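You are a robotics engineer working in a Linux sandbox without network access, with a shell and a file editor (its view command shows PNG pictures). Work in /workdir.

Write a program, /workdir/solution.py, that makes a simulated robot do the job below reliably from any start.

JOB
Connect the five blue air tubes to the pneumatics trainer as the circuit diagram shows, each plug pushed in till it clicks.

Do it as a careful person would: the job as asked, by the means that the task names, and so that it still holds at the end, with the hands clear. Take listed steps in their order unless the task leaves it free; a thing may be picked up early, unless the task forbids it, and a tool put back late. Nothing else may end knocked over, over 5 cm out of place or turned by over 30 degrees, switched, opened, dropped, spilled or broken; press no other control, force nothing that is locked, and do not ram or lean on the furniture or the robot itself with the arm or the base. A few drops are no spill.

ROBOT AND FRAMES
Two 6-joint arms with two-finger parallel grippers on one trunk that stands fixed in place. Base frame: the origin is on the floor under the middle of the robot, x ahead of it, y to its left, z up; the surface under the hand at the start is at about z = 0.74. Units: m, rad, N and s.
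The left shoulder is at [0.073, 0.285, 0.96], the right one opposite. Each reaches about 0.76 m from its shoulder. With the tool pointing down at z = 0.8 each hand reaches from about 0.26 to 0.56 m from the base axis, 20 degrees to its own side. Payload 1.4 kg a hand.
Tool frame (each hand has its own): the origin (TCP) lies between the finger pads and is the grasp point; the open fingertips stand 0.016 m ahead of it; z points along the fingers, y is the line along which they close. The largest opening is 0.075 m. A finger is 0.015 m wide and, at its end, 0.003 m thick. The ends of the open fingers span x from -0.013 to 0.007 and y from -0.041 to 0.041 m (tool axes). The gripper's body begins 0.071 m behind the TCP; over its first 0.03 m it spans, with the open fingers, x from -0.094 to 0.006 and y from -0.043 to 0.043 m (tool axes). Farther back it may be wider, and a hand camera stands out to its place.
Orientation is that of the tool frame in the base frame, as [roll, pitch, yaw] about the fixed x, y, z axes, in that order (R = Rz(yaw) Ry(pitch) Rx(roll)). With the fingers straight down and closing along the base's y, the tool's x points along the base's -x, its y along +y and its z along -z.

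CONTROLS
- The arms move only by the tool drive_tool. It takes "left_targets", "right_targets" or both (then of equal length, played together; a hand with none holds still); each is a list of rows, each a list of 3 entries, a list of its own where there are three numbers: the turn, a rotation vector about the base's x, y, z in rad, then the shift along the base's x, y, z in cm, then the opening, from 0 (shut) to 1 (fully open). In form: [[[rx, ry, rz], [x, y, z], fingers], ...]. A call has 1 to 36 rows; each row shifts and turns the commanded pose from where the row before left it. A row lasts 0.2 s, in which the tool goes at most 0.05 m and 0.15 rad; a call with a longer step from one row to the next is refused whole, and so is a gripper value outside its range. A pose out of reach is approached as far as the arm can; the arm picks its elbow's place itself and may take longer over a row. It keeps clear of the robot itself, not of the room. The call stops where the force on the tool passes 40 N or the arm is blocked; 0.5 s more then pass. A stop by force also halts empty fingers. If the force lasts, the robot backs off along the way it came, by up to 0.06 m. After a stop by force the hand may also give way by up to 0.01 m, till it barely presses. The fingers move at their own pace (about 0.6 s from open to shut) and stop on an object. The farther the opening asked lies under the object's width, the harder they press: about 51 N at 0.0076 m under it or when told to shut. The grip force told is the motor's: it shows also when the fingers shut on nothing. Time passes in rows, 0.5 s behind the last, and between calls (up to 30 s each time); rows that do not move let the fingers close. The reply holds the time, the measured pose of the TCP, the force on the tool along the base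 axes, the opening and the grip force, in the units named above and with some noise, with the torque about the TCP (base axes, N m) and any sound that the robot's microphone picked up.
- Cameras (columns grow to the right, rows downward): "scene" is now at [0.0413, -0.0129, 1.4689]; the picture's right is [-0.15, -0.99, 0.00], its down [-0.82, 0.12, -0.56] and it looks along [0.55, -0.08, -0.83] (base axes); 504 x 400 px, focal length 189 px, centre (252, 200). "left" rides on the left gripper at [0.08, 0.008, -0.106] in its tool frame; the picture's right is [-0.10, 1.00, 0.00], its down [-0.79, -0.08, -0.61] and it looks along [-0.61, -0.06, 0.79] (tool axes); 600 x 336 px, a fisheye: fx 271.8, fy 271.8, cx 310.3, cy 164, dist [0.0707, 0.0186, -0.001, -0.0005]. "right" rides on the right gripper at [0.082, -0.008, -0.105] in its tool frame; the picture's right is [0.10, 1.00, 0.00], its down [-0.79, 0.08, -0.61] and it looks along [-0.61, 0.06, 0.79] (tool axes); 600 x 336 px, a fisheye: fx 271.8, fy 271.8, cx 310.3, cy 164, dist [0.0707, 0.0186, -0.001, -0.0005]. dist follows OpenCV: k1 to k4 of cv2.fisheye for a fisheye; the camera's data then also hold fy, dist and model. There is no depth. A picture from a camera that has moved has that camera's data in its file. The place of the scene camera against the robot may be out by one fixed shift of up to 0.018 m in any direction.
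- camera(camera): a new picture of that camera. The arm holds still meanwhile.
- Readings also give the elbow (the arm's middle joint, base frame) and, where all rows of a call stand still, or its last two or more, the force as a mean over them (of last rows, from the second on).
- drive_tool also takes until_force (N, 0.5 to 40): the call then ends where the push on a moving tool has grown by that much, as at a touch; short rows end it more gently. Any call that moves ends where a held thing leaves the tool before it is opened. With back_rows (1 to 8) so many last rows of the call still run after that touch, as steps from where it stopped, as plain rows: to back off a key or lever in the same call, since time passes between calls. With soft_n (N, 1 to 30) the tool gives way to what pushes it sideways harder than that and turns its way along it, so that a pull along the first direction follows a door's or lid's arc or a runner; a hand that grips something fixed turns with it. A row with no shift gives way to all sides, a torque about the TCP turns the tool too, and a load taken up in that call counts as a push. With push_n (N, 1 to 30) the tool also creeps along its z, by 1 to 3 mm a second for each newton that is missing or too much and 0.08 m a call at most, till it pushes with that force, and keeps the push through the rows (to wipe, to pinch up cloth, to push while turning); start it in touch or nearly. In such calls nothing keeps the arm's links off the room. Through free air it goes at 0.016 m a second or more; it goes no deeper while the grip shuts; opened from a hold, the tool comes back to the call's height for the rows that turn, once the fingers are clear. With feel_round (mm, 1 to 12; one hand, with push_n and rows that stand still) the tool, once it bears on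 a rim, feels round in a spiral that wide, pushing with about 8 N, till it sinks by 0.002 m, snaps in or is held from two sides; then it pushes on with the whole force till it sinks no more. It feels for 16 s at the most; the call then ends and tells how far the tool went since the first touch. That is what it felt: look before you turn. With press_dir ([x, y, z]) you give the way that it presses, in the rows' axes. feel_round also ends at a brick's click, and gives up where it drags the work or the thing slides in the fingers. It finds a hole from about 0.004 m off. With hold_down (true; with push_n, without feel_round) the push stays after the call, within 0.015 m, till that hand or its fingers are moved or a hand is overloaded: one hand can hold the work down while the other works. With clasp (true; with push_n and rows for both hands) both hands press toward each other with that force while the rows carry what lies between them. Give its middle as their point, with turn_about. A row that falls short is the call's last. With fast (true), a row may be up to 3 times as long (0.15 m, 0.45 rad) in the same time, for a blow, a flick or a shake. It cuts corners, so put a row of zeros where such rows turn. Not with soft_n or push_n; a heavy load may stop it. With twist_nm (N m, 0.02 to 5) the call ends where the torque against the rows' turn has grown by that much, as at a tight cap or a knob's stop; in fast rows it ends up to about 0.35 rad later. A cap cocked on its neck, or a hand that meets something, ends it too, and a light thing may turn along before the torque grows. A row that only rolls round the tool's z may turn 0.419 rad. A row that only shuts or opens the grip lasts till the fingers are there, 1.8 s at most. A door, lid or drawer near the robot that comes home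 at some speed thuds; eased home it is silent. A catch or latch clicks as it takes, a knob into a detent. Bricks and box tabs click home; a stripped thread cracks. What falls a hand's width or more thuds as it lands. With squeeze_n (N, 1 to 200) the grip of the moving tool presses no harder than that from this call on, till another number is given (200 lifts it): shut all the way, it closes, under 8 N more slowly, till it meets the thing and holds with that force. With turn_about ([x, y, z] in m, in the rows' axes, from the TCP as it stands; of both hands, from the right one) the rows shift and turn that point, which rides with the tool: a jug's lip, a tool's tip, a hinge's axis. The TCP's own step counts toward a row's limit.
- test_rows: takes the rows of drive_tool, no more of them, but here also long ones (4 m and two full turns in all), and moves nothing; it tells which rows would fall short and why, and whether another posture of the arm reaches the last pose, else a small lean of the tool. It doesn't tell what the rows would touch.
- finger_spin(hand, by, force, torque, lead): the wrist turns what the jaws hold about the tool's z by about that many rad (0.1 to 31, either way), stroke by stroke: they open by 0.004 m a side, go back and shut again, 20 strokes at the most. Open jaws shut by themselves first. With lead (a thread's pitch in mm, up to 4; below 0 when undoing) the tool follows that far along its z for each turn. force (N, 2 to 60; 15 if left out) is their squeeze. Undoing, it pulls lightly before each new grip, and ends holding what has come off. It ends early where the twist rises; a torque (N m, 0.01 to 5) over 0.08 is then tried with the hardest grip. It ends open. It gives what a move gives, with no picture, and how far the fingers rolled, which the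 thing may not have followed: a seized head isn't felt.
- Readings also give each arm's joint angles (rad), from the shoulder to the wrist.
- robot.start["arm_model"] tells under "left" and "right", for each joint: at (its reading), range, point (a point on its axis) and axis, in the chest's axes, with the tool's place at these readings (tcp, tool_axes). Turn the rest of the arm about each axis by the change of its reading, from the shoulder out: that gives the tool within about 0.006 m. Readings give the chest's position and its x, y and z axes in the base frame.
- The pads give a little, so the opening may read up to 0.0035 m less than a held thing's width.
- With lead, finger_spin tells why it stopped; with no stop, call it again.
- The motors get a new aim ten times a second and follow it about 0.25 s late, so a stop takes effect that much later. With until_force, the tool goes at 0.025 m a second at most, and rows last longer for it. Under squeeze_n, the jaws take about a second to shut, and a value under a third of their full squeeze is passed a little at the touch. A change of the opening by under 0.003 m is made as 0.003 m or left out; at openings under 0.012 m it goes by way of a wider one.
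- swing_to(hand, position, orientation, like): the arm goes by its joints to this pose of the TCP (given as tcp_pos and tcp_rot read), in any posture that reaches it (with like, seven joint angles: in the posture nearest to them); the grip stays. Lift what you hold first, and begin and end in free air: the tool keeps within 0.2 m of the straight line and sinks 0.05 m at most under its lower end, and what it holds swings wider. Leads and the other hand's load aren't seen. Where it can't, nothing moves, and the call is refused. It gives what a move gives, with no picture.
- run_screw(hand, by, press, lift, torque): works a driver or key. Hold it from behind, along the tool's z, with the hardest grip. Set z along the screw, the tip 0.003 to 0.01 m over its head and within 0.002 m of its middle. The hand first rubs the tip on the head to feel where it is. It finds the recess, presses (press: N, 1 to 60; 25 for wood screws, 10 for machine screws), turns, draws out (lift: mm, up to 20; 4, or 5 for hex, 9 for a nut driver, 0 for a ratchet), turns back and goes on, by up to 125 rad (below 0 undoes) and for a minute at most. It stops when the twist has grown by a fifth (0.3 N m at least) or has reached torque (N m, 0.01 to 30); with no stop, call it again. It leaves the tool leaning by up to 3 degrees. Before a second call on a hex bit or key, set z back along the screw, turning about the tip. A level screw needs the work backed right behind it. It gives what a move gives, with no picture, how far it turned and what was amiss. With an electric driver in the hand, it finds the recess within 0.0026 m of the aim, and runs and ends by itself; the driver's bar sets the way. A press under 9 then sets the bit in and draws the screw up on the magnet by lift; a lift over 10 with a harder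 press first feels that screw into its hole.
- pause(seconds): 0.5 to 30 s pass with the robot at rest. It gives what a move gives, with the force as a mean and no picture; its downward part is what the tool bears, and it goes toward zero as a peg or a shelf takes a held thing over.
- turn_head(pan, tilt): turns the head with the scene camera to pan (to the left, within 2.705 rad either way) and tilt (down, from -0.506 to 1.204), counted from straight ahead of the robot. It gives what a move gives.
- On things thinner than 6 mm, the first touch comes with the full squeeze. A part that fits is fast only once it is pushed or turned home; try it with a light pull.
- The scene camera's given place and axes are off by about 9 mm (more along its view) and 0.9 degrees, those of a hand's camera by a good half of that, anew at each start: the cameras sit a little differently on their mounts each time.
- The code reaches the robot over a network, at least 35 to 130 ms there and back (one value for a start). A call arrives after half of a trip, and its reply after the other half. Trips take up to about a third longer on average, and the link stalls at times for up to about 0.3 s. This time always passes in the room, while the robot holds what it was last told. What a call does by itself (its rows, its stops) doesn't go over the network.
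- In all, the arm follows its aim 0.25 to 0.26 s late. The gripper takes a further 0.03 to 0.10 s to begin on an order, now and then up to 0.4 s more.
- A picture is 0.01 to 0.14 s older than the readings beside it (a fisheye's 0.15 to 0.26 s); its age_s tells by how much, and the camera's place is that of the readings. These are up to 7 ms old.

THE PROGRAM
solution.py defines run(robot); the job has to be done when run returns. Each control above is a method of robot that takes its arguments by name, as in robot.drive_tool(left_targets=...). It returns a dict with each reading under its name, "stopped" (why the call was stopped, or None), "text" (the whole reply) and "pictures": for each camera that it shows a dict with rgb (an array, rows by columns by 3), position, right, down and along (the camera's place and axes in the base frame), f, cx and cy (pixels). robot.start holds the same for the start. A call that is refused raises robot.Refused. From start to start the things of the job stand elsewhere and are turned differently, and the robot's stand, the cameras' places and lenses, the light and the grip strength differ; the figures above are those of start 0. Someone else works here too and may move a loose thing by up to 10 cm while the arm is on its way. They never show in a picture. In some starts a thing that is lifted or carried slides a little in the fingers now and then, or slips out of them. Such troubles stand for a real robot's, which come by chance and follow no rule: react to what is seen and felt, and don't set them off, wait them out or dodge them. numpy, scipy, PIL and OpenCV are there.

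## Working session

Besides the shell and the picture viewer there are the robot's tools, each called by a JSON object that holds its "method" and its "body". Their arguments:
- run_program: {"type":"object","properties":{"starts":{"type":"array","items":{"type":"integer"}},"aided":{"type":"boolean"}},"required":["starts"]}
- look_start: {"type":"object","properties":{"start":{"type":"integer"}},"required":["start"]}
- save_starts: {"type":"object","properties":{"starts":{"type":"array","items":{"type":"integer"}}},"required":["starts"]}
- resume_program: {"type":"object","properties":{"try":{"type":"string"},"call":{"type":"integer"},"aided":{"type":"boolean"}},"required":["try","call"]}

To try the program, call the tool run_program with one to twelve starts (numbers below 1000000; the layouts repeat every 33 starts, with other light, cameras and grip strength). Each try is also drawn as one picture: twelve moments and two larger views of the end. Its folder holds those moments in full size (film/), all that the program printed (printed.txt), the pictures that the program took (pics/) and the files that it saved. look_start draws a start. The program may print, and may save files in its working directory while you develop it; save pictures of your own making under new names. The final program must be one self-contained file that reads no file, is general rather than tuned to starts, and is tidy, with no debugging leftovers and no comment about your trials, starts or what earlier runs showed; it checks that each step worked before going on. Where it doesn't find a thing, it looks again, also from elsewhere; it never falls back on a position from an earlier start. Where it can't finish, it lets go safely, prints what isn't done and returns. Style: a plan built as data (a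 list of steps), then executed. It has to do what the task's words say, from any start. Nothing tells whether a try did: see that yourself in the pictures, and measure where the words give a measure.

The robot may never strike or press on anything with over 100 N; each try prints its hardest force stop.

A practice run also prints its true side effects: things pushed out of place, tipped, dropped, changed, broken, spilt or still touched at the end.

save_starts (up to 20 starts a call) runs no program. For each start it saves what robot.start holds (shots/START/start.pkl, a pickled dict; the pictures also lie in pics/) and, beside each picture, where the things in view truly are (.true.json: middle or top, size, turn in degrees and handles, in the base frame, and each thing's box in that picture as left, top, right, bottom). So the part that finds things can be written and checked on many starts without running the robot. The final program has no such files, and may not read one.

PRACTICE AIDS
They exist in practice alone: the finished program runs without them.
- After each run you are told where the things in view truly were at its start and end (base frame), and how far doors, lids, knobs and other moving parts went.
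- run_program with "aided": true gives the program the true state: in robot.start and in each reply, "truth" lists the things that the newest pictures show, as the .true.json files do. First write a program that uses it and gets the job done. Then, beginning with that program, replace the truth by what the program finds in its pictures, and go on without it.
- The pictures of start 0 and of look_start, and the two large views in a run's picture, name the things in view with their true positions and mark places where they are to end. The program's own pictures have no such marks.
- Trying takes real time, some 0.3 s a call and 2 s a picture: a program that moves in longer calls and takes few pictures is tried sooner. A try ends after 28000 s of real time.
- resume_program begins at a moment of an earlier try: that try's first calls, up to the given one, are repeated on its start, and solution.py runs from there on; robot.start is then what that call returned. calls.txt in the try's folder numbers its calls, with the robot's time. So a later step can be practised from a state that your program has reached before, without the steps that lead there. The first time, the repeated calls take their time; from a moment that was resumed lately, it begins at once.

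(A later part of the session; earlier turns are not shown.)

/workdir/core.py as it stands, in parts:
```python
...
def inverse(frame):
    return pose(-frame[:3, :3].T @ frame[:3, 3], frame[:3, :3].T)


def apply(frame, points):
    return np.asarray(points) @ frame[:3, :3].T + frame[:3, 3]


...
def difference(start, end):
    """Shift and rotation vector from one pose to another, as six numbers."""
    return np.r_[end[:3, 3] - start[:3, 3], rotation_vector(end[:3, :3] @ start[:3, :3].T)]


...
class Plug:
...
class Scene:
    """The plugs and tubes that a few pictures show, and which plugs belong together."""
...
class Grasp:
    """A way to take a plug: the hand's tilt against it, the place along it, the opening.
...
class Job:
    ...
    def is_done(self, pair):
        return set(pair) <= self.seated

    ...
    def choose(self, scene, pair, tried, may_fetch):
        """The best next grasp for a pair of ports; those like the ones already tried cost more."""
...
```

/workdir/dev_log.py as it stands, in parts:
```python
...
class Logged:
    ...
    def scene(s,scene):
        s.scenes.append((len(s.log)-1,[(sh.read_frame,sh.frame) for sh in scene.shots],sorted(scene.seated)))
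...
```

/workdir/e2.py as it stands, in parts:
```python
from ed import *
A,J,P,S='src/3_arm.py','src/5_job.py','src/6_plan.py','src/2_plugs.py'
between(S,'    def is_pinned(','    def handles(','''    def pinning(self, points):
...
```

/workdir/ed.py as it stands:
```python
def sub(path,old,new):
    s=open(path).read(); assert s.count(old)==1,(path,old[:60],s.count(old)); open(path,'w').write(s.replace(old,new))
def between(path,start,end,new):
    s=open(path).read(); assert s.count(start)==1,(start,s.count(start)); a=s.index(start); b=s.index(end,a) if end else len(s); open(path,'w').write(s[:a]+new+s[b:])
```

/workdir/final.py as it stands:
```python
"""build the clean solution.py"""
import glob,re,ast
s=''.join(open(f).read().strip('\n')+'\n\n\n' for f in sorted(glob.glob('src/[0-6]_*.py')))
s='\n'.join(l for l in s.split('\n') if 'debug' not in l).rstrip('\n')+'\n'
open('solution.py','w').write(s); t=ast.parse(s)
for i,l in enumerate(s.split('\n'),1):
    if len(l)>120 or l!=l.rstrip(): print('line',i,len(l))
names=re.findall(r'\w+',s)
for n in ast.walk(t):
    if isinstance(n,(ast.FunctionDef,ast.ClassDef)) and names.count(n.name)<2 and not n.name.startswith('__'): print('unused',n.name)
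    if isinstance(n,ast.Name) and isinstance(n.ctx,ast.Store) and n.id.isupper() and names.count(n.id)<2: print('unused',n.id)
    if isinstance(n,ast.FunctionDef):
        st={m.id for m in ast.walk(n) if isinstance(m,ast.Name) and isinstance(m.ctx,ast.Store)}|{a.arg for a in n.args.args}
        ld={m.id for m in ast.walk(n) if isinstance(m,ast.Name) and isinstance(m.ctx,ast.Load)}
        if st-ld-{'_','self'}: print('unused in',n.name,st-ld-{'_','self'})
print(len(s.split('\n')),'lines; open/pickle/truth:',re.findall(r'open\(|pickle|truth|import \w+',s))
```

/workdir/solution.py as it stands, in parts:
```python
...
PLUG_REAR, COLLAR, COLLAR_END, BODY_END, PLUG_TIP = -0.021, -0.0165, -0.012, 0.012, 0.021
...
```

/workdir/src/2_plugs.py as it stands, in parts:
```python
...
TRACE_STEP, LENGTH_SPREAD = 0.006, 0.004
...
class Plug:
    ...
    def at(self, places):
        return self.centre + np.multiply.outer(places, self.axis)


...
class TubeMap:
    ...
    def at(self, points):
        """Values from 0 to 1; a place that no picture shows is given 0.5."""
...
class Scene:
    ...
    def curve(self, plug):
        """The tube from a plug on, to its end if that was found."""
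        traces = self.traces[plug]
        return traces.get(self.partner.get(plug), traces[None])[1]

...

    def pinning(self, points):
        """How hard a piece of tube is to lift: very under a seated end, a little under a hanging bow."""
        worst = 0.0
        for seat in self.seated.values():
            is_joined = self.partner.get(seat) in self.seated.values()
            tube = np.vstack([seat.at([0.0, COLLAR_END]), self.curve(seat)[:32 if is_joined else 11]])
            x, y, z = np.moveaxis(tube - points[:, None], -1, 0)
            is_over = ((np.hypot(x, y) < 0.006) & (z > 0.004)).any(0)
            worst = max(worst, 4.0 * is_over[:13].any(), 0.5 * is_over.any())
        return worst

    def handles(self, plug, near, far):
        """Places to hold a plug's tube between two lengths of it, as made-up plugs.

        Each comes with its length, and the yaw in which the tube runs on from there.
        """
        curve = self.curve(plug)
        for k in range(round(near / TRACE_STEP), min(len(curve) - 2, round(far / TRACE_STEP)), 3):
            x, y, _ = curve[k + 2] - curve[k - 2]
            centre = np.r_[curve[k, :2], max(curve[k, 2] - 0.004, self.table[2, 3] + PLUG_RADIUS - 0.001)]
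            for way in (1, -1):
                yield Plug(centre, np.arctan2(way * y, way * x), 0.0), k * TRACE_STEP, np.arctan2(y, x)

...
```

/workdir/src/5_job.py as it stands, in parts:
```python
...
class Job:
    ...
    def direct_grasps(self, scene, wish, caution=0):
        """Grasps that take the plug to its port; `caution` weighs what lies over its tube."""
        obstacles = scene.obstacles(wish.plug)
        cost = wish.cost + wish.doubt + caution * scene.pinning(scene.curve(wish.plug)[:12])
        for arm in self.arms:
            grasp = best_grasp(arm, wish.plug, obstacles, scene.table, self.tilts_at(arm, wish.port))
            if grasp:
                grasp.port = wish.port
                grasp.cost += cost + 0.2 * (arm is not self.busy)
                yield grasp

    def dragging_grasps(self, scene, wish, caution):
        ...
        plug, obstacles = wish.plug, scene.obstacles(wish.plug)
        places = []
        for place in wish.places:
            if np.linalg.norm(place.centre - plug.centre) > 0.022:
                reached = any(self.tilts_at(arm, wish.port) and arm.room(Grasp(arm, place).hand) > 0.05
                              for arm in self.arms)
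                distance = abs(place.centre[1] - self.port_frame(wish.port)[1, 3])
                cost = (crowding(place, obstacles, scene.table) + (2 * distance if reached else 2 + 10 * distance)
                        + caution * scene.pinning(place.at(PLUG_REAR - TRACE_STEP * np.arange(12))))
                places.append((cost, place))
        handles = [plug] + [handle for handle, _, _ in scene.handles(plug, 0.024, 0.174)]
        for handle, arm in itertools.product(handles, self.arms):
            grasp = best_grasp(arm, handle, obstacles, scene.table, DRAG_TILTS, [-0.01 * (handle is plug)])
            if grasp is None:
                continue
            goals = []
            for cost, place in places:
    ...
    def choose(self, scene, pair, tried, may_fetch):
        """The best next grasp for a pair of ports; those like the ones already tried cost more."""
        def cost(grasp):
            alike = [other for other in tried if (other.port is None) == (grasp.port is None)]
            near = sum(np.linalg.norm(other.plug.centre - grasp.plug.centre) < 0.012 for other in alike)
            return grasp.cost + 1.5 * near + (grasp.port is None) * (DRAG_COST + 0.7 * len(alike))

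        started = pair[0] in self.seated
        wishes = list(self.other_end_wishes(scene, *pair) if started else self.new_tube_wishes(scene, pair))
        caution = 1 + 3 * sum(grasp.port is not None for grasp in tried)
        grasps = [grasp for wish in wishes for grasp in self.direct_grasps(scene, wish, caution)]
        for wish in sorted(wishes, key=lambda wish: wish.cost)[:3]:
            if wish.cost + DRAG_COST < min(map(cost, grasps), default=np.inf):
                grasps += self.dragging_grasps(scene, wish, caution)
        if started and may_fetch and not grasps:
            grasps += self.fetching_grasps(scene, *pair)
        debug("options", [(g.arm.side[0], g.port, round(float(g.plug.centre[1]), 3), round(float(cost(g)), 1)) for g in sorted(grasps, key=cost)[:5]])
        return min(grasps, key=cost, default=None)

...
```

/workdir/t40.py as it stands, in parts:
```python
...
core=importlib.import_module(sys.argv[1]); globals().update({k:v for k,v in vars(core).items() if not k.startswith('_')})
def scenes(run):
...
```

{"method": "run_program", "body": {"starts": [1182,1179,1161,1132,126,1116], "aided": true}}

```text
start 1182: the program ran to its end; ended at 982 s after 734 calls; force stops 0; side effects: none; picture: runs/049_start1182/film.png
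truly, at the start (base frame, m): blue air tube middle [0.37, 0.444, 0.744]; tube plug middle [0.479, 0.478, 0.746], turned -94.0 degrees; tube plug middle [0.473, 0.394, 0.746], turned -94.0 degrees; blue air tube middle [0.299, 0.206, 0.744]; tube plug middle [0.392, 0.273, 0.746], turned -75.0 degrees; tube plug middle [0.413, 0.192, 0.746], turned -75.0 degrees; blue air tube middle [0.41, 0.225, 0.748]; tube plug middle [0.522, 0.222, 0.746], turned -113.0 degrees; tube plug middle [0.49, 0.145, 0.746], turned -113.0 degrees; blue air tube middle [0.328, 0.065, 0.744]; tube plug middle [0.431, 0.114, 0.746], turned -86.0 degrees; tube plug middle [0.437, 0.03, 0.746], turned -86.0 degrees; blue air tube middle [0.382, -0.226, 0.744]; tube plug middle [0.495, -0.211, 0.746], turned -104.0 degrees; tube plug middle [0.475, -0.293, 0.746], turned -104.0 degrees; teal t-shirt middle [0.448, -0.691, 0.77], its own corners (two of the hem, then the upper outer ends) [[0.37, -0.67, 0.742], [0.437, -0.719, 0.744], [0.436, -0.776, 0.741], [0.393, -0.601, 0.741]], the middle of its top edge [0.546, -0.715, 0.749], 17% lying open
truly, at the end (base frame, m): blue air tube middle [0.424, 0.365, 0.767]; tube plug middle [0.529, 0.405, 0.785], turned -90.0 degrees; tube plug middle [0.529, 0.325, 0.785], turned -90.0 degrees; blue air tube middle [0.451, 0.172, 0.78]; tube plug middle [0.529, 0.28, 0.785], turned -89.0 degrees; tube plug middle [0.529, 0.047, 0.785], turned -90.0 degrees; blue air tube middle [0.426, 0.198, 0.77]; tube plug middle [0.529, 0.235, 0.785], turned -90.0 degrees; tube plug middle [0.529, 0.162, 0.784], turned -90.0 degrees; blue air tube middle [0.431, 0.024, 0.766]; tube plug middle [0.529, 0.117, 0.785], turned -89.0 degrees; tube plug middle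 [0.529, -0.068, 0.784], turned -91.0 degrees; blue air tube middle [0.431, -0.094, 0.769]; tube plug middle [0.529, 0.002, 0.784], turned -89.0 degrees; tube plug middle [0.528, -0.192, 0.784], turned -91.0 degrees; teal t-shirt middle [0.448, -0.691, 0.77], its own corners (two of the hem, then the upper outer ends) [[0.37, -0.67, 0.742], [0.437, -0.719, 0.744], [0.436, -0.776, 0.741], [0.393, -0.601, 0.741]], the middle of its top edge [0.546, -0.715, 0.749], 17% lying open
While connecting valve 2 to green IN: the tube is caught
All five tubes are connected.
calls 735

start 1179: the program ran to its end; ended at 1105 s after 840 calls; force stops 0; side effects: none; picture: runs/049_start1179/film.png
truly, at the start (base frame, m): blue air tube middle [0.295, 0.232, 0.744]; tube plug middle [0.364, 0.323, 0.746], turned -59.0 degrees; tube plug middle [0.408, 0.251, 0.746], turned -59.0 degrees; blue air tube middle [0.393, 0.006, 0.745]; tube plug middle [0.473, 0.079, 0.746], turned -63.0 degrees; tube plug middle [0.511, 0.005, 0.746], turned -63.0 degrees; blue air tube middle [0.329, -0.019, 0.752]; tube plug middle [0.427, 0.041, 0.746], turned -82.0 degrees; tube plug middle [0.439, -0.042, 0.746], turned -82.0 degrees; blue air tube middle [0.282, 0.021, 0.743]; tube plug middle [0.394, -0.001, 0.746], turned -123.0 degrees; tube plug middle [0.349, -0.071, 0.746], turned -123.0 degrees; blue air tube middle [0.325, -0.151, 0.744]; tube plug middle [0.439, -0.15, 0.746], turned -111.0 degrees; tube plug middle [0.409, -0.229, 0.746], turned -111.0 degrees
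truly, at the end (base frame, m): blue air tube middle [0.424, 0.265, 0.769]; tube plug middle [0.529, 0.305, 0.785], turned -90.0 degrees; tube plug middle [0.529, 0.225, 0.785], turned -90.0 degrees; blue air tube middle [0.426, 0.111, 0.765]; tube plug middle [0.529, 0.135, 0.785], turned -90.0 degrees; tube plug middle [0.529, 0.062, 0.784], turned -90.0 degrees; blue air tube middle [0.432, -0.077, 0.77]; tube plug middle [0.529, 0.017, 0.785], turned -90.0 degrees; tube plug middle [0.528, -0.168, 0.784], turned -91.0 degrees; blue air tube middle [0.437, 0.066, 0.772]; tube plug middle [0.529, 0.18, 0.785], turned -89.0 degrees; tube plug middle [0.528, -0.052, 0.784], turned -92.0 degrees; blue air tube middle [0.431, -0.195, 0.772]; tube plug middle [0.529, -0.098, 0.785], turned -89.0 degrees; tube plug middle [0.528, -0.292, 0.785], turned -91.0 degrees
While connecting yellow OUT to cylinder A: the fingers did not close on the plug
All five tubes are connected.
calls 841

start 1161: the program ran to its end; ended at 980 s after 721 calls; force stops 0; side effects: none; picture: runs/049_start1161/film.png
truly, at the start (base frame, m): blue air tube middle [0.318, 0.327, 0.744]; tube plug middle [0.429, 0.357, 0.746], turned -96.0 degrees; tube plug middle [0.419, 0.273, 0.746], turned -96.0 degrees; blue air tube middle [0.375, 0.234, 0.744]; tube plug middle [0.493, 0.255, 0.746], turned -109.0 degrees; tube plug middle [0.465, 0.176, 0.746], turned -109.0 degrees; blue air tube middle [0.377, 0.047, 0.744]; tube plug middle [0.489, 0.069, 0.746], turned -100.0 degrees; tube plug middle [0.474, -0.013, 0.746], turned -100.0 degrees; blue air tube middle [0.365, -0.137, 0.744]; tube plug middle [0.463, -0.079, 0.746], turned -80.0 degrees; tube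 plug middle [0.477, -0.159, 0.746], turned -81.0 degrees; blue air tube middle [0.288, -0.184, 0.746]; tube plug middle [0.365, -0.251, 0.747], turned -151.0 degrees; tube plug middle [0.354, -0.266, 0.746], turned -122.0 degrees; teal t-shirt middle [0.448, -0.74, 0.77], its own corners (two of the hem, then the upper outer ends) [[0.371, -0.719, 0.742], [0.437, -0.769, 0.744], [0.436, -0.826, 0.741], [0.393, -0.651, 0.741]], the middle of its top edge [0.547, -0.765, 0.749], 17% lying open
truly, at the end (base frame, m): blue air tube middle [0.424, 0.314, 0.767]; tube plug middle [0.529, 0.355, 0.784], turned -90.0 degrees; tube plug middle [0.529, 0.275, 0.785], turned -89.0 degrees; blue air tube middle [0.426, 0.133, 0.764]; tube plug middle [0.529, 0.185, 0.784], turned -90.0 degrees; tube plug middle [0.529, 0.113, 0.785], turned -90.0 degrees; blue air tube middle [0.438, 0.112, 0.769]; tube plug middle [0.529, 0.23, 0.785], turned -89.0 degrees; tube plug middle [0.529, -0.002, 0.785], turned -92.0 degrees; blue air tube middle [0.431, -0.025, 0.769]; tube plug middle [0.529, 0.067, 0.785], turned -89.0 degrees; tube plug middle [0.529, -0.118, 0.785], turned -91.0 degrees; blue air tube middle [0.431, -0.144, 0.771]; tube plug middle [0.529, -0.048, 0.785], turned -89.0 degrees; tube plug middle [0.529, -0.242, 0.785], turned -90.0 degrees; teal t-shirt middle [0.448, -0.74, 0.77], its own corners (two of the hem, then the upper outer ends) [[0.371, -0.719, 0.742], [0.437, -0.769, 0.744], [0.436, -0.826, 0.741], [0.393, -0.651, 0.741]], the middle of its top edge [0.547, -0.765, 0.749], 17% lying open
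All five tubes are connected.
calls 722

start 1132: the program ran to its end; ended at 1066 s after 811 calls; force stops 0; side effects: none; picture: runs/049_start1132/film.png
truly, at the start (base frame, m): blue air tube middle [0.401, 0.287, 0.744]; tube plug middle [0.515, 0.29, 0.746], turned -110.0 degrees; tube plug middle [0.487, 0.211, 0.746], turned -110.0 degrees; blue air tube middle [0.389, -0.003, 0.744]; tube plug middle [0.461, 0.086, 0.746], turned -61.0 degrees; tube plug middle [0.502, 0.013, 0.746], turned -60.0 degrees; blue air tube middle [0.384, -0.116, 0.744]; tube plug middle [0.49, -0.08, 0.746], turned -90.0 degrees; tube plug middle [0.49, -0.164, 0.746], turned -90.0 degrees; blue air tube middle [0.301, -0.196, 0.744]; tube plug middle [0.412, -0.168, 0.746], turned -98.0 degrees; tube plug middle [0.401, -0.252, 0.746], turned -98.0 degrees; blue air tube middle [0.396, -0.323, 0.744]; tube plug middle [0.503, -0.283, 0.746], turned -91.0 degrees; tube plug middle [0.501, -0.367, 0.746], turned -91.0 degrees
truly, at the end (base frame, m): blue air tube middle [0.424, 0.163, 0.765]; tube plug middle [0.529, 0.204, 0.784], turned -88.0 degrees; tube plug middle [0.529, 0.124, 0.784], turned -88.0 degrees; blue air tube middle [0.424, -0.001, 0.766]; tube plug middle [0.529, 0.034, 0.785], turned -89.0 degrees; tube plug middle [0.529, -0.038, 0.785], turned -88.0 degrees; blue air tube middle [0.446, -0.165, 0.777]; tube plug middle [0.529, -0.083, 0.785], turned -89.0 degrees; tube plug middle [0.529, -0.269, 0.785], turned -89.0 degrees; blue air tube middle [0.438, -0.041, 0.77]; tube plug middle [0.529, 0.079, 0.785], turned -88.0 degrees; tube plug middle [0.529, -0.152, 0.785], turned -91.0 degrees; blue air tube middle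 [0.432, -0.295, 0.767]; tube plug middle [0.528, -0.198, 0.784], turned -89.0 degrees; tube plug middle [0.528, -0.392, 0.784], turned -91.0 degrees
All five tubes are connected.
calls 812

start 126: the program ran to its end; ended at 1043 s after 807 calls; force stops 0; side effects: none; picture: runs/049_start126/film.png
truly, at the start (base frame, m): blue air tube middle [0.37, 0.444, 0.744]; tube plug middle [0.479, 0.478, 0.746], turned -94.0 degrees; tube plug middle [0.473, 0.394, 0.746], turned -94.0 degrees; blue air tube middle [0.299, 0.206, 0.744]; tube plug middle [0.392, 0.273, 0.746], turned -75.0 degrees; tube plug middle [0.413, 0.192, 0.746], turned -75.0 degrees; blue air tube middle [0.41, 0.225, 0.748]; tube plug middle [0.522, 0.222, 0.746], turned -113.0 degrees; tube plug middle [0.49, 0.145, 0.746], turned -113.0 degrees; blue air tube middle [0.328, 0.065, 0.744]; tube plug middle [0.431, 0.114, 0.746], turned -86.0 degrees; tube plug middle [0.437, 0.03, 0.746], turned -86.0 degrees; blue air tube middle [0.382, -0.226, 0.744]; tube plug middle [0.495, -0.211, 0.746], turned -104.0 degrees; tube plug middle [0.475, -0.293, 0.746], turned -104.0 degrees
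truly, at the end (base frame, m): blue air tube middle [0.424, 0.365, 0.767]; tube plug middle [0.529, 0.405, 0.785], turned -91.0 degrees; tube plug middle [0.529, 0.325, 0.785], turned -90.0 degrees; blue air tube middle [0.439, 0.165, 0.768]; tube plug middle [0.529, 0.279, 0.784], turned -88.0 degrees; tube plug middle [0.529, 0.047, 0.785], turned -90.0 degrees; blue air tube middle [0.427, 0.19, 0.764]; tube plug middle [0.529, 0.235, 0.784], turned -90.0 degrees; tube plug middle [0.529, 0.162, 0.784], turned -90.0 degrees; blue air tube middle [0.431, 0.024, 0.769]; tube plug middle [0.529, 0.117, 0.785], turned -89.0 degrees; tube plug middle [0.529, -0.068, 0.785], turned -90.0 degrees; blue air tube middle [0.431, -0.094, 0.771]; tube plug middle [0.529, 0.002, 0.785], turned -89.0 degrees; tube plug middle [0.529, -0.192, 0.785], turned -91.0 degrees; teal t-shirt middle [0.448, -0.691, 0.77], its own corners (two of the hem, then the upper outer ends) [[0.37, -0.67, 0.742], [0.437, -0.719, 0.744], [0.436, -0.776, 0.741], [0.393, -0.601, 0.741]], the middle of its top edge [0.546, -0.715, 0.749], 17% lying open
While connecting valve 2 to green IN: the tube is caught
While connecting valve 2 to green IN: the tube is caught
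While connecting valve 2 to green IN: the tube is caught
While connecting valve 2 to green IN: the tube is caught
All five tubes are connected.
calls 808

start 1116: the program ran to its end; ended at 1034 s after 768 calls; force stops 0; side effects: none; picture: runs/049_start1116/film.png
truly, at the start (base frame, m): blue air tube middle [0.37, 0.444, 0.744]; tube plug middle [0.479, 0.478, 0.746], turned -94.0 degrees; tube plug middle [0.473, 0.394, 0.746], turned -94.0 degrees; blue air tube middle [0.299, 0.206, 0.744]; tube plug middle [0.392, 0.273, 0.746], turned -75.0 degrees; tube plug middle [0.413, 0.192, 0.746], turned -75.0 degrees; blue air tube middle [0.41, 0.225, 0.748]; tube plug middle [0.522, 0.222, 0.746], turned -113.0 degrees; tube plug middle [0.49, 0.145, 0.746], turned -113.0 degrees; blue air tube middle [0.328, 0.065, 0.744]; tube plug middle [0.431, 0.114, 0.746], turned -86.0 degrees; tube plug middle [0.437, 0.03, 0.746], turned -86.0 degrees; blue air tube middle [0.382, -0.226, 0.744]; tube plug middle [0.495, -0.211, 0.746], turned -104.0 degrees; tube plug middle [0.475, -0.293, 0.746], turned -104.0 degrees; circuit diagram middle [0.718, 0.09, 0.873], turned -92.0 degrees
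truly, at the end (base frame, m): blue air tube middle [0.424, 0.364, 0.767]; tube plug middle [0.529, 0.405, 0.784], turned -91.0 degrees; tube plug middle [0.529, 0.325, 0.785], turned -90.0 degrees; blue air tube middle [0.43, 0.025, 0.769]; tube plug middle [0.529, 0.117, 0.785], turned -89.0 degrees; tube plug middle [0.529, -0.068, 0.785], turned -90.0 degrees; blue air tube middle [0.426, 0.198, 0.768]; tube plug middle [0.528, 0.235, 0.784], turned -90.0 degrees; tube plug middle [0.529, 0.162, 0.785], turned -90.0 degrees; blue air tube middle [0.438, 0.163, 0.769]; tube plug middle [0.529, 0.279, 0.785], turned -89.0 degrees; tube plug middle [0.529, 0.048, 0.785], turned -91.0 degrees; blue air tube middle [0.431, -0.094, 0.77]; tube plug middle [0.529, 0.002, 0.785], turned -89.0 degrees; tube plug middle [0.529, -0.192, 0.785], turned -90.0 degrees; teal t-shirt middle [0.448, -0.691, 0.77], its own corners (two of the hem, then the upper outer ends) [[0.37, -0.67, 0.742], [0.437, -0.719, 0.744], [0.436, -0.776, 0.741], [0.393, -0.601, 0.741]], the middle of its top edge [0.546, -0.715, 0.749], 17% lying open
While connecting valve 2 to green IN: the tube is caught
While connecting yellow OUT to cylinder A: the tube is caught
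All five tubes are connected.
calls 769
```

```bash
cd /workdir; grep -E "GRASP|TROUBLE|options|no grasp" runs/049_start126/notes.txt | cut -c1-220 | sed -n 9,45p; for r in 1182 1116; do grep -E -B22 "TROUBLE" runs/049_start$r/notes.txt | grep -E "GRASP|TROUBLE|options"| cut -c1-220; done; grep -h -c stopped runs/049_*/notes.txt; grep -h stopped runs/049_*/notes.txt | cut -c1-150
```

```text
196 options [('l', 6, 0.191, 3.5), ('l', 2, 0.112, 3.6), ('l', 6, 0.028, 3.7), ('r', 6, 0.191, 3.8), ('r', 6, 0.028, 4.1)]
196 GRASP [2, 6] left 6 [-0.128 -0.213  0.006] 0.2616 0.45 -0.01 0.03 3.4898 None
210 TROUBLE the tube is caught
222 options [('l', None, 0.193, 3.6), ('l', 6, 0.028, 4.3), ('l', None, 0.167, 4.3), ('r', None, 0.167, 4.3), ('l', None, 0.161, 4.5)]
222 GRASP [2, 6] left None [-0.131 -0.211  0.007] 0.3587 0.0 -0.01 0.03 2.3333 (2, array([ 0.08, -0.  ,  0.  ,  0.  ,  0.  ,  0.  ]))
244 options [('l', 6, 0.199, 1.3), ('l', 2, 0.284, 1.7), ('l', 6, 0.029, 4.4), ('r', 6, 0.029, 4.8), ('l', 2, 0.112, 4.9)]
244 GRASP [2, 6] left 6 [-0.06  -0.206  0.006] 0.4874 0.3 -0.01 0.03 1.3481 None
260 TROUBLE the tube is caught
272 options [('l', 6, 0.203, 3.2), ('l', 6, 0.028, 4.3), ('r', 6, 0.028, 4.6), ('l', 2, 0.112, 4.7), ('l', None, 0.27, 4.8)]
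272 GRASP [2, 6] left 6 [-0.067 -0.202  0.007] 0.6034 0.45 -0.01 0.03 1.7442 None
288 TROUBLE the tube is caught
300 options [('l', 6, 0.209, 3.6), ('l', 6, 0.028, 4.2), ('r', 6, 0.028, 4.6), ('l', None, 0.263, 4.6), ('l', 2, 0.113, 4.8)]
300 GRASP [2, 6] left 6 [-0.073 -0.196  0.006] 0.6823 0.45 -0.01 0.03 2.1045 None
316 TROUBLE the tube is caught
328 options [('l', 2, 0.265, 2.7), ('l', 6, 0.213, 3.7), ('l', 6, 0.028, 4.2), ('r', 6, 0.028, 4.5), ('l', 2, 0.113, 4.7)]
328 GRASP [2, 6] left 2 [-0.127 -0.14   0.007] 0.6333 0.3 -0.01 0.019 2.6895 None
378 options [('l', None, 0.183, 5.0), ('l', None, 0.19, 5.2), ('l', None, 0.196, 5.4), ('l', None, 0.202, 5.7), ('l', None, 0.177, 6.4)]
378 GRASP [2, 6] left None [-0.106 -0.221  0.005] -0.3599 0.35 -0.0 0.03 3.7046 (2, array([0.04, 0.01, 0.  , 0.  , 0.  , 0.36]))
399 options [('l', 6, 0.192, 0.2)]
399 GRASP [2, 6] left 6 [-0.016 -0.212  0.006] -0.0571 0.45 -0.01 0.019 0.22 None
441 options [('r', 8, 0.03, 2.5), ('l', 8, 0.03, 2.7), ('r', 8, -0.293, 7.6)]
441 GRASP [5, 8] right 8 [-0.104 -0.375  0.007] 0.065 0.45 -0.01 0.03 2.4951 None
483 options [('l', 5, 0.087, 0.4)]
483 GRASP [8, 5] left 5 [-0.115 -0.317  0.006] 0.9134 0.45 -0.014 0.03 0.36 None
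527 options [('r', 7, -0.212, 0.6), ('r', 9, -0.293, 1.8)]
527 GRASP [7, 9] right 7 [-0.045 -0.616  0.006] -0.2564 0.45 -0.01 0.03 0.6399 None
567 options [('r', 9, -0.157, 0.0)]
567 GRASP [7, 9] right 9 [-0.129 -0.562  0.006] -1.0243 0.45 -0.01 0.03 0.0 None
192 options [('l', 6, 0.191, 1.6), ('r', 6, 0.191, 2.0), ('l', 2, 0.112, 4.3), ('l', 6, 0.028, 4.4), ('r', 6, 0.028, 4.7)]
192 GRASP [2, 6] left 6 [-0.128 -0.213  0.007] 0.2621 0.45 -0.01 0.03 1.6429 None
206 TROUBLE the tube is caught
209 options [('l', 6, 0.191, 1.5), ('r', 6, 0.191, 1.9), ('l', 2, 0.113, 4.0), ('l', 6, 0.028, 4.4), ('r', 6, 0.028, 4.7)]
209 GRASP [2, 6] left 6 [-0.128 -0.213  0.007] 0.2729 0.45 -0.01 0.03 1.512 None
223 TROUBLE the tube is caught
352 options [('l', 8, 0.232, 5.5), ('l', None, 0.142, 7.2), ('r', None, 0.142, 7.3), ('l', None, 0.135, 7.4), ('r', None, 0.135, 7.5)]
352 GRASP [5, 8] left 8 [-0.093 -0.173  0.006] 0.7752 0.6 -0.014 0.019 5.5354 None
367 TROUBLE the tube is caught
0
0
1
0
0
0
335 stopped left stopped in row 9 (left hand): the arm was blocked; the commanded pose is now the measured one
```

```bash
cd /workdir; cat > e3.py <<'E'
from ed import *
A,J,P,S='src/3_arm.py','src/5_job.py','src/6_plan.py','src/2_plugs.py'
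between(S,'    def pinning(','    def handles(','''    def pinning(self, curve):
        """How hard a tube's start is to lift: very under a seated end, a little under a hanging bow."""
        worst = 0.0
        for seat in self.seated.values():
            is_joined = self.partner.get(seat) in self.seated.values()
            tube = np.vstack([seat.at([0.0, COLLAR_END]), self.curve(seat)[:32 if is_joined else 11]])
            x, y, z = np.moveaxis(tube - curve[:25, None], -1, 0)
            crossings = (np.hypot(x, y) < 0.006) & (z > 0.004)
            worst = max(worst, 4.0 * crossings[:12, :13].any(), 0.5 * crossings.any())
        return worst

''')
sub(J,"scene.pinning(scene.curve(wish.plug)[:12])","scene.pinning(scene.curve(wish.plug))")
sub(J,"place.at(PLUG_REAR - TRACE_STEP * np.arange(12))","place.at(np.arange(PLUG_REAR, -0.17, -TRACE_STEP))")
sub(J,"caution = 1 + 3 *","caution = 1 + 6 *")
E
PYTHONPATH=. python3 e3.py; ./build.sh dev_log.py dev_run.py; cp solution_048.py solution.py
export OMP_NUM_THREADS=1 OPENBLAS_NUM_THREADS=1
R=$(ls -d runs/03[0-2]_* runs/042_* | xargs -n1 basename); A=$(echo $R | cut -d' ' -f1-15); B=$(echo $R | cut -d' ' -f16-); (timeout 570 python3 t57.py $A > /tmp/o1 2>&1 &  timeout 570 python3 t57.py $B > /tmp/o2 2>&1; wait); cat /tmp/o1 /tmp/o2 | grep -v '^[0-9a-z_]* [0-9]*$'; cat /tmp/o1 /tmp/o2 | grep '^[0-9a-z_]* [0-9]*$' | awk '{n+=$2;k++}END{print k,n}'
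```

```text
030_start52 383 (7, 9) r None [-0.124 -0.388] c3.1 by [ 0.07 -0.03  0.  ] => r None [-0.124 -0.388] c3.4 by [ 0.07 -0.    0.  ]
031_start114 168 (3, 4) l 3 [-0.088 -0.166] c0.0 => l 4 [-0.144 -0.218] c0.3
032_start115 279 (6, 2) l 2 [-0.063 -0.227] c2.6 => l None [-0.148 -0.275] c2.3 by [-0.03 -0.01  0.4 ]
032_start120 311 (5, 8) r 5 [-0.047 -0.275] c1.3 => r 8 [-0.091 -0.348] c2.0
042_start1132 368 (5, 8) r None [-0.178 -0.304] c3.6 by [ 0.01  0.01 -1.2 ] => l None [-0.207 -0.231] c3.8 by [ 0.01  0.11 -0.96]
29 276
```

```bash
cd /workdir; export OMP_NUM_THREADS=1 OPENBLAS_NUM_THREADS=1; cat > t58.py <<'E'
"""choices with earlier failures on logged scenes: t58.py RUN call:nfail ..."""
import sys,re,copy,numpy as np,core
run=sys.argv[1]; want={int(a.split(':')[0]):int(a.split(':')[1]) for a in sys.argv[2:]}; sys.argv[1:]=['core']
import t40
core.debug_partner=lambda *a:None
G={int(m[1]):(int(m[2]),int(m[3])) for l in open(f'runs/{run}/notes.txt') if (m:=re.match(r'(\d+) GRASP \[(\d), (\d)\]',l))}
for call,job,shots,T in t40.scenes(run):
    if call in want:
        sc=core.Scene(shots,job.calibration,job.seated,[p for p in job.circuit if job.is_done(p)])
        g=job.choose(sc,list(G[call]),[core.Grasp(None,core.Plug(np.zeros(3),0,0),port=0)]*want[call],False)
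        print(call,g.arm.side,g.port,core.apply(core.inverse(sc.table),g.plug.centre)[:2].round(3),g.way and core.difference(g.hand,g.way[-1])[[0,1,5]].round(2))
E
python3 t58.py 049_start126 196:0 222:1 244:1 272:2; python3 t58.py 049_start1116 352:0; grep -A25 "367 TROUBLE" runs/049_start1116/notes.txt | grep -E "GRASP|options" | cut -c1-200
```

```text
options [('l', 6, 0.191, 3.5), ('l', 2, 0.113, 3.5), ('l', 6, 0.028, 3.7), ('r', 6, 0.191, 3.8), ('r', 6, 0.028, 4.1)]
196 left 6 [-0.127 -0.213] None
options [('l', 6, 0.028, 4.3), ('l', None, 0.167, 4.3), ('r', None, 0.167, 4.3), ('l', None, 0.161, 4.5), ('r', None, 0.161, 4.6)]
222 left 6 [-0.103 -0.377] None
options [('l', 2, 0.284, 1.7), ('l', 6, 0.029, 4.4), ('l', 6, 0.198, 4.7), ('r', 6, 0.029, 4.8), ('l', 2, 0.113, 4.8)]
244 left 2 [-0.116 -0.12 ] None
options [('l', 6, 0.028, 4.3), ('l', None, 0.27, 4.6), ('r', 6, 0.028, 4.6), ('l', 2, 0.112, 4.7), ('r', None, 0.128, 5.8)]
272 left 6 [-0.103 -0.377] None
options [('l', 8, 0.232, 4.8), ('l', None, 0.232, 6.9), ('l', None, 0.142, 7.0), ('r', None, 0.142, 7.1), ('l', None, 0.135, 7.2)]
352 left 8 [-0.093 -0.173] None
379 options [('l', 5, 0.269, 3.2), ('l', None, 0.192, 4.1), ('l', None, 0.227, 4.7), ('l', None, 0.111, 5.3), ('l', None, 0.105, 5.6)]
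379 GRASP [5, 8] left 5 [-0.146 -0.136  0.006] 0.7427 0.45 -0.01 0.019 3.2206 None
```

```bash
cd /workdir; python3 final.py; cp solution.py solution_050.py; rm -rf src_050; cp -r src src_050; diff solution_048.py solution.py
```

```text
unused run
1892 lines; open/pickle/truth: ['import itertools', 'import dataclass', 'import cv2', 'import numpy']
993,997c993,1002
<     def is_pinned(self, plug):
<         """Whether a loose plug's tube passes under a seated end so soon that it cannot be lifted."""
<         ends = [np.vstack([seat.at([0.0, COLLAR_END]), self.curve(seat)[:11]]) for seat in self.seated.values()]
<         gaps = self.curve(plug)[:12, None] - np.reshape(np.vstack(ends) if ends else [], (-1, 3))
<         return plug in self.loose and ((np.hypot(gaps[..., 0], gaps[..., 1]) < 0.006) & (gaps[..., 2] < -0.01)).any()
---
>     def pinning(self, curve):
>         """How hard a tube's start is to lift: very under a seated end, a little under a hanging bow."""
>         worst = 0.0
>         for seat in self.seated.values():
>             is_joined = self.partner.get(seat) in self.seated.values()
>             tube = np.vstack([seat.at([0.0, COLLAR_END]), self.curve(seat)[:32 if is_joined else 11]])
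>             x, y, z = np.moveaxis(tube - curve[:25, None], -1, 0)
>             crossings = (np.hypot(x, y) < 0.006) & (z > 0.004)
>             worst = max(worst, 4.0 * crossings[:12, :13].any(), 0.5 * crossings.any())
>         return worst
1329c1334
< DRAG_COST, PINNED_COST = 1.3, 4.0
---
> DRAG_COST = 1.3
1363d1367
<         self.tugged = set()
1556c1560,1561
<     def direct_grasps(self, scene, wish):
---
>     def direct_grasps(self, scene, wish, caution=0):
>         """Grasps that take the plug to its port; `caution` weighs what lies over its tube."""
1557a1563
>         cost = wish.cost + wish.doubt + caution * scene.pinning(scene.curve(wish.plug))
1562,1563c1568
<                 grasp.cost += (wish.cost + wish.doubt + PINNED_COST * scene.is_pinned(wish.plug)
<                                + 0.2 * (arm is not self.busy))
---
>                 grasp.cost += cost + 0.2 * (arm is not self.busy)
1566c1571
<     def dragging_grasps(self, scene, wish):
---
>     def dragging_grasps(self, scene, wish, caution):
1575c1580,1581
<                 cost = crowding(place, obstacles, scene.table) + (2 * distance if reached else 2 + 10 * distance)
---
>                 cost = (crowding(place, obstacles, scene.table) + (2 * distance if reached else 2 + 10 * distance)
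>                         + caution * scene.pinning(place.at(np.arange(PLUG_REAR, -0.17, -TRACE_STEP))))
1625c1631,1632
<         grasps = [grasp for wish in wishes for grasp in self.direct_grasps(scene, wish)]
---
>         caution = 1 + 6 * sum(grasp.port is not None for grasp in tried)
>         grasps = [grasp for wish in wishes for grasp in self.direct_grasps(scene, wish, caution)]
1628c1635
<                 grasps += self.dragging_grasps(scene, wish)
---
>                 grasps += self.dragging_grasps(scene, wish, caution)
1796d1802
<                 self.tugged |= started
1810,1812c1816
<         """Press a seated plug in once more if its tube was tugged at, or if a click is lacking."""
<         if port not in self.tugged and not self.lacks_a_click():
<             return
---
>         """Press a seated plug in once more, since a pull on its tube may have eased it out a little."""
1823d1826
<             self.tugged.discard(port)
1852,1855c1855,1856
<     """A look at all ports, then the seated plugs one by one, those that were tugged at first."""
<     ports = sorted(job.seated, key=lambda port: port not in job.tugged)
<     return ([Step("inspect the plugs", job.inspect)]
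<             + [Step(f"secure the plug in {PORT_NAMES[port]}", job.secure, (port,)) for port in ports])
---
>     return ([Step(f"secure the plug in {PORT_NAMES[port]}", job.secure, (port,)) for port in sorted(job.seated)]
>             + [Step("inspect the plugs", job.inspect)])
```

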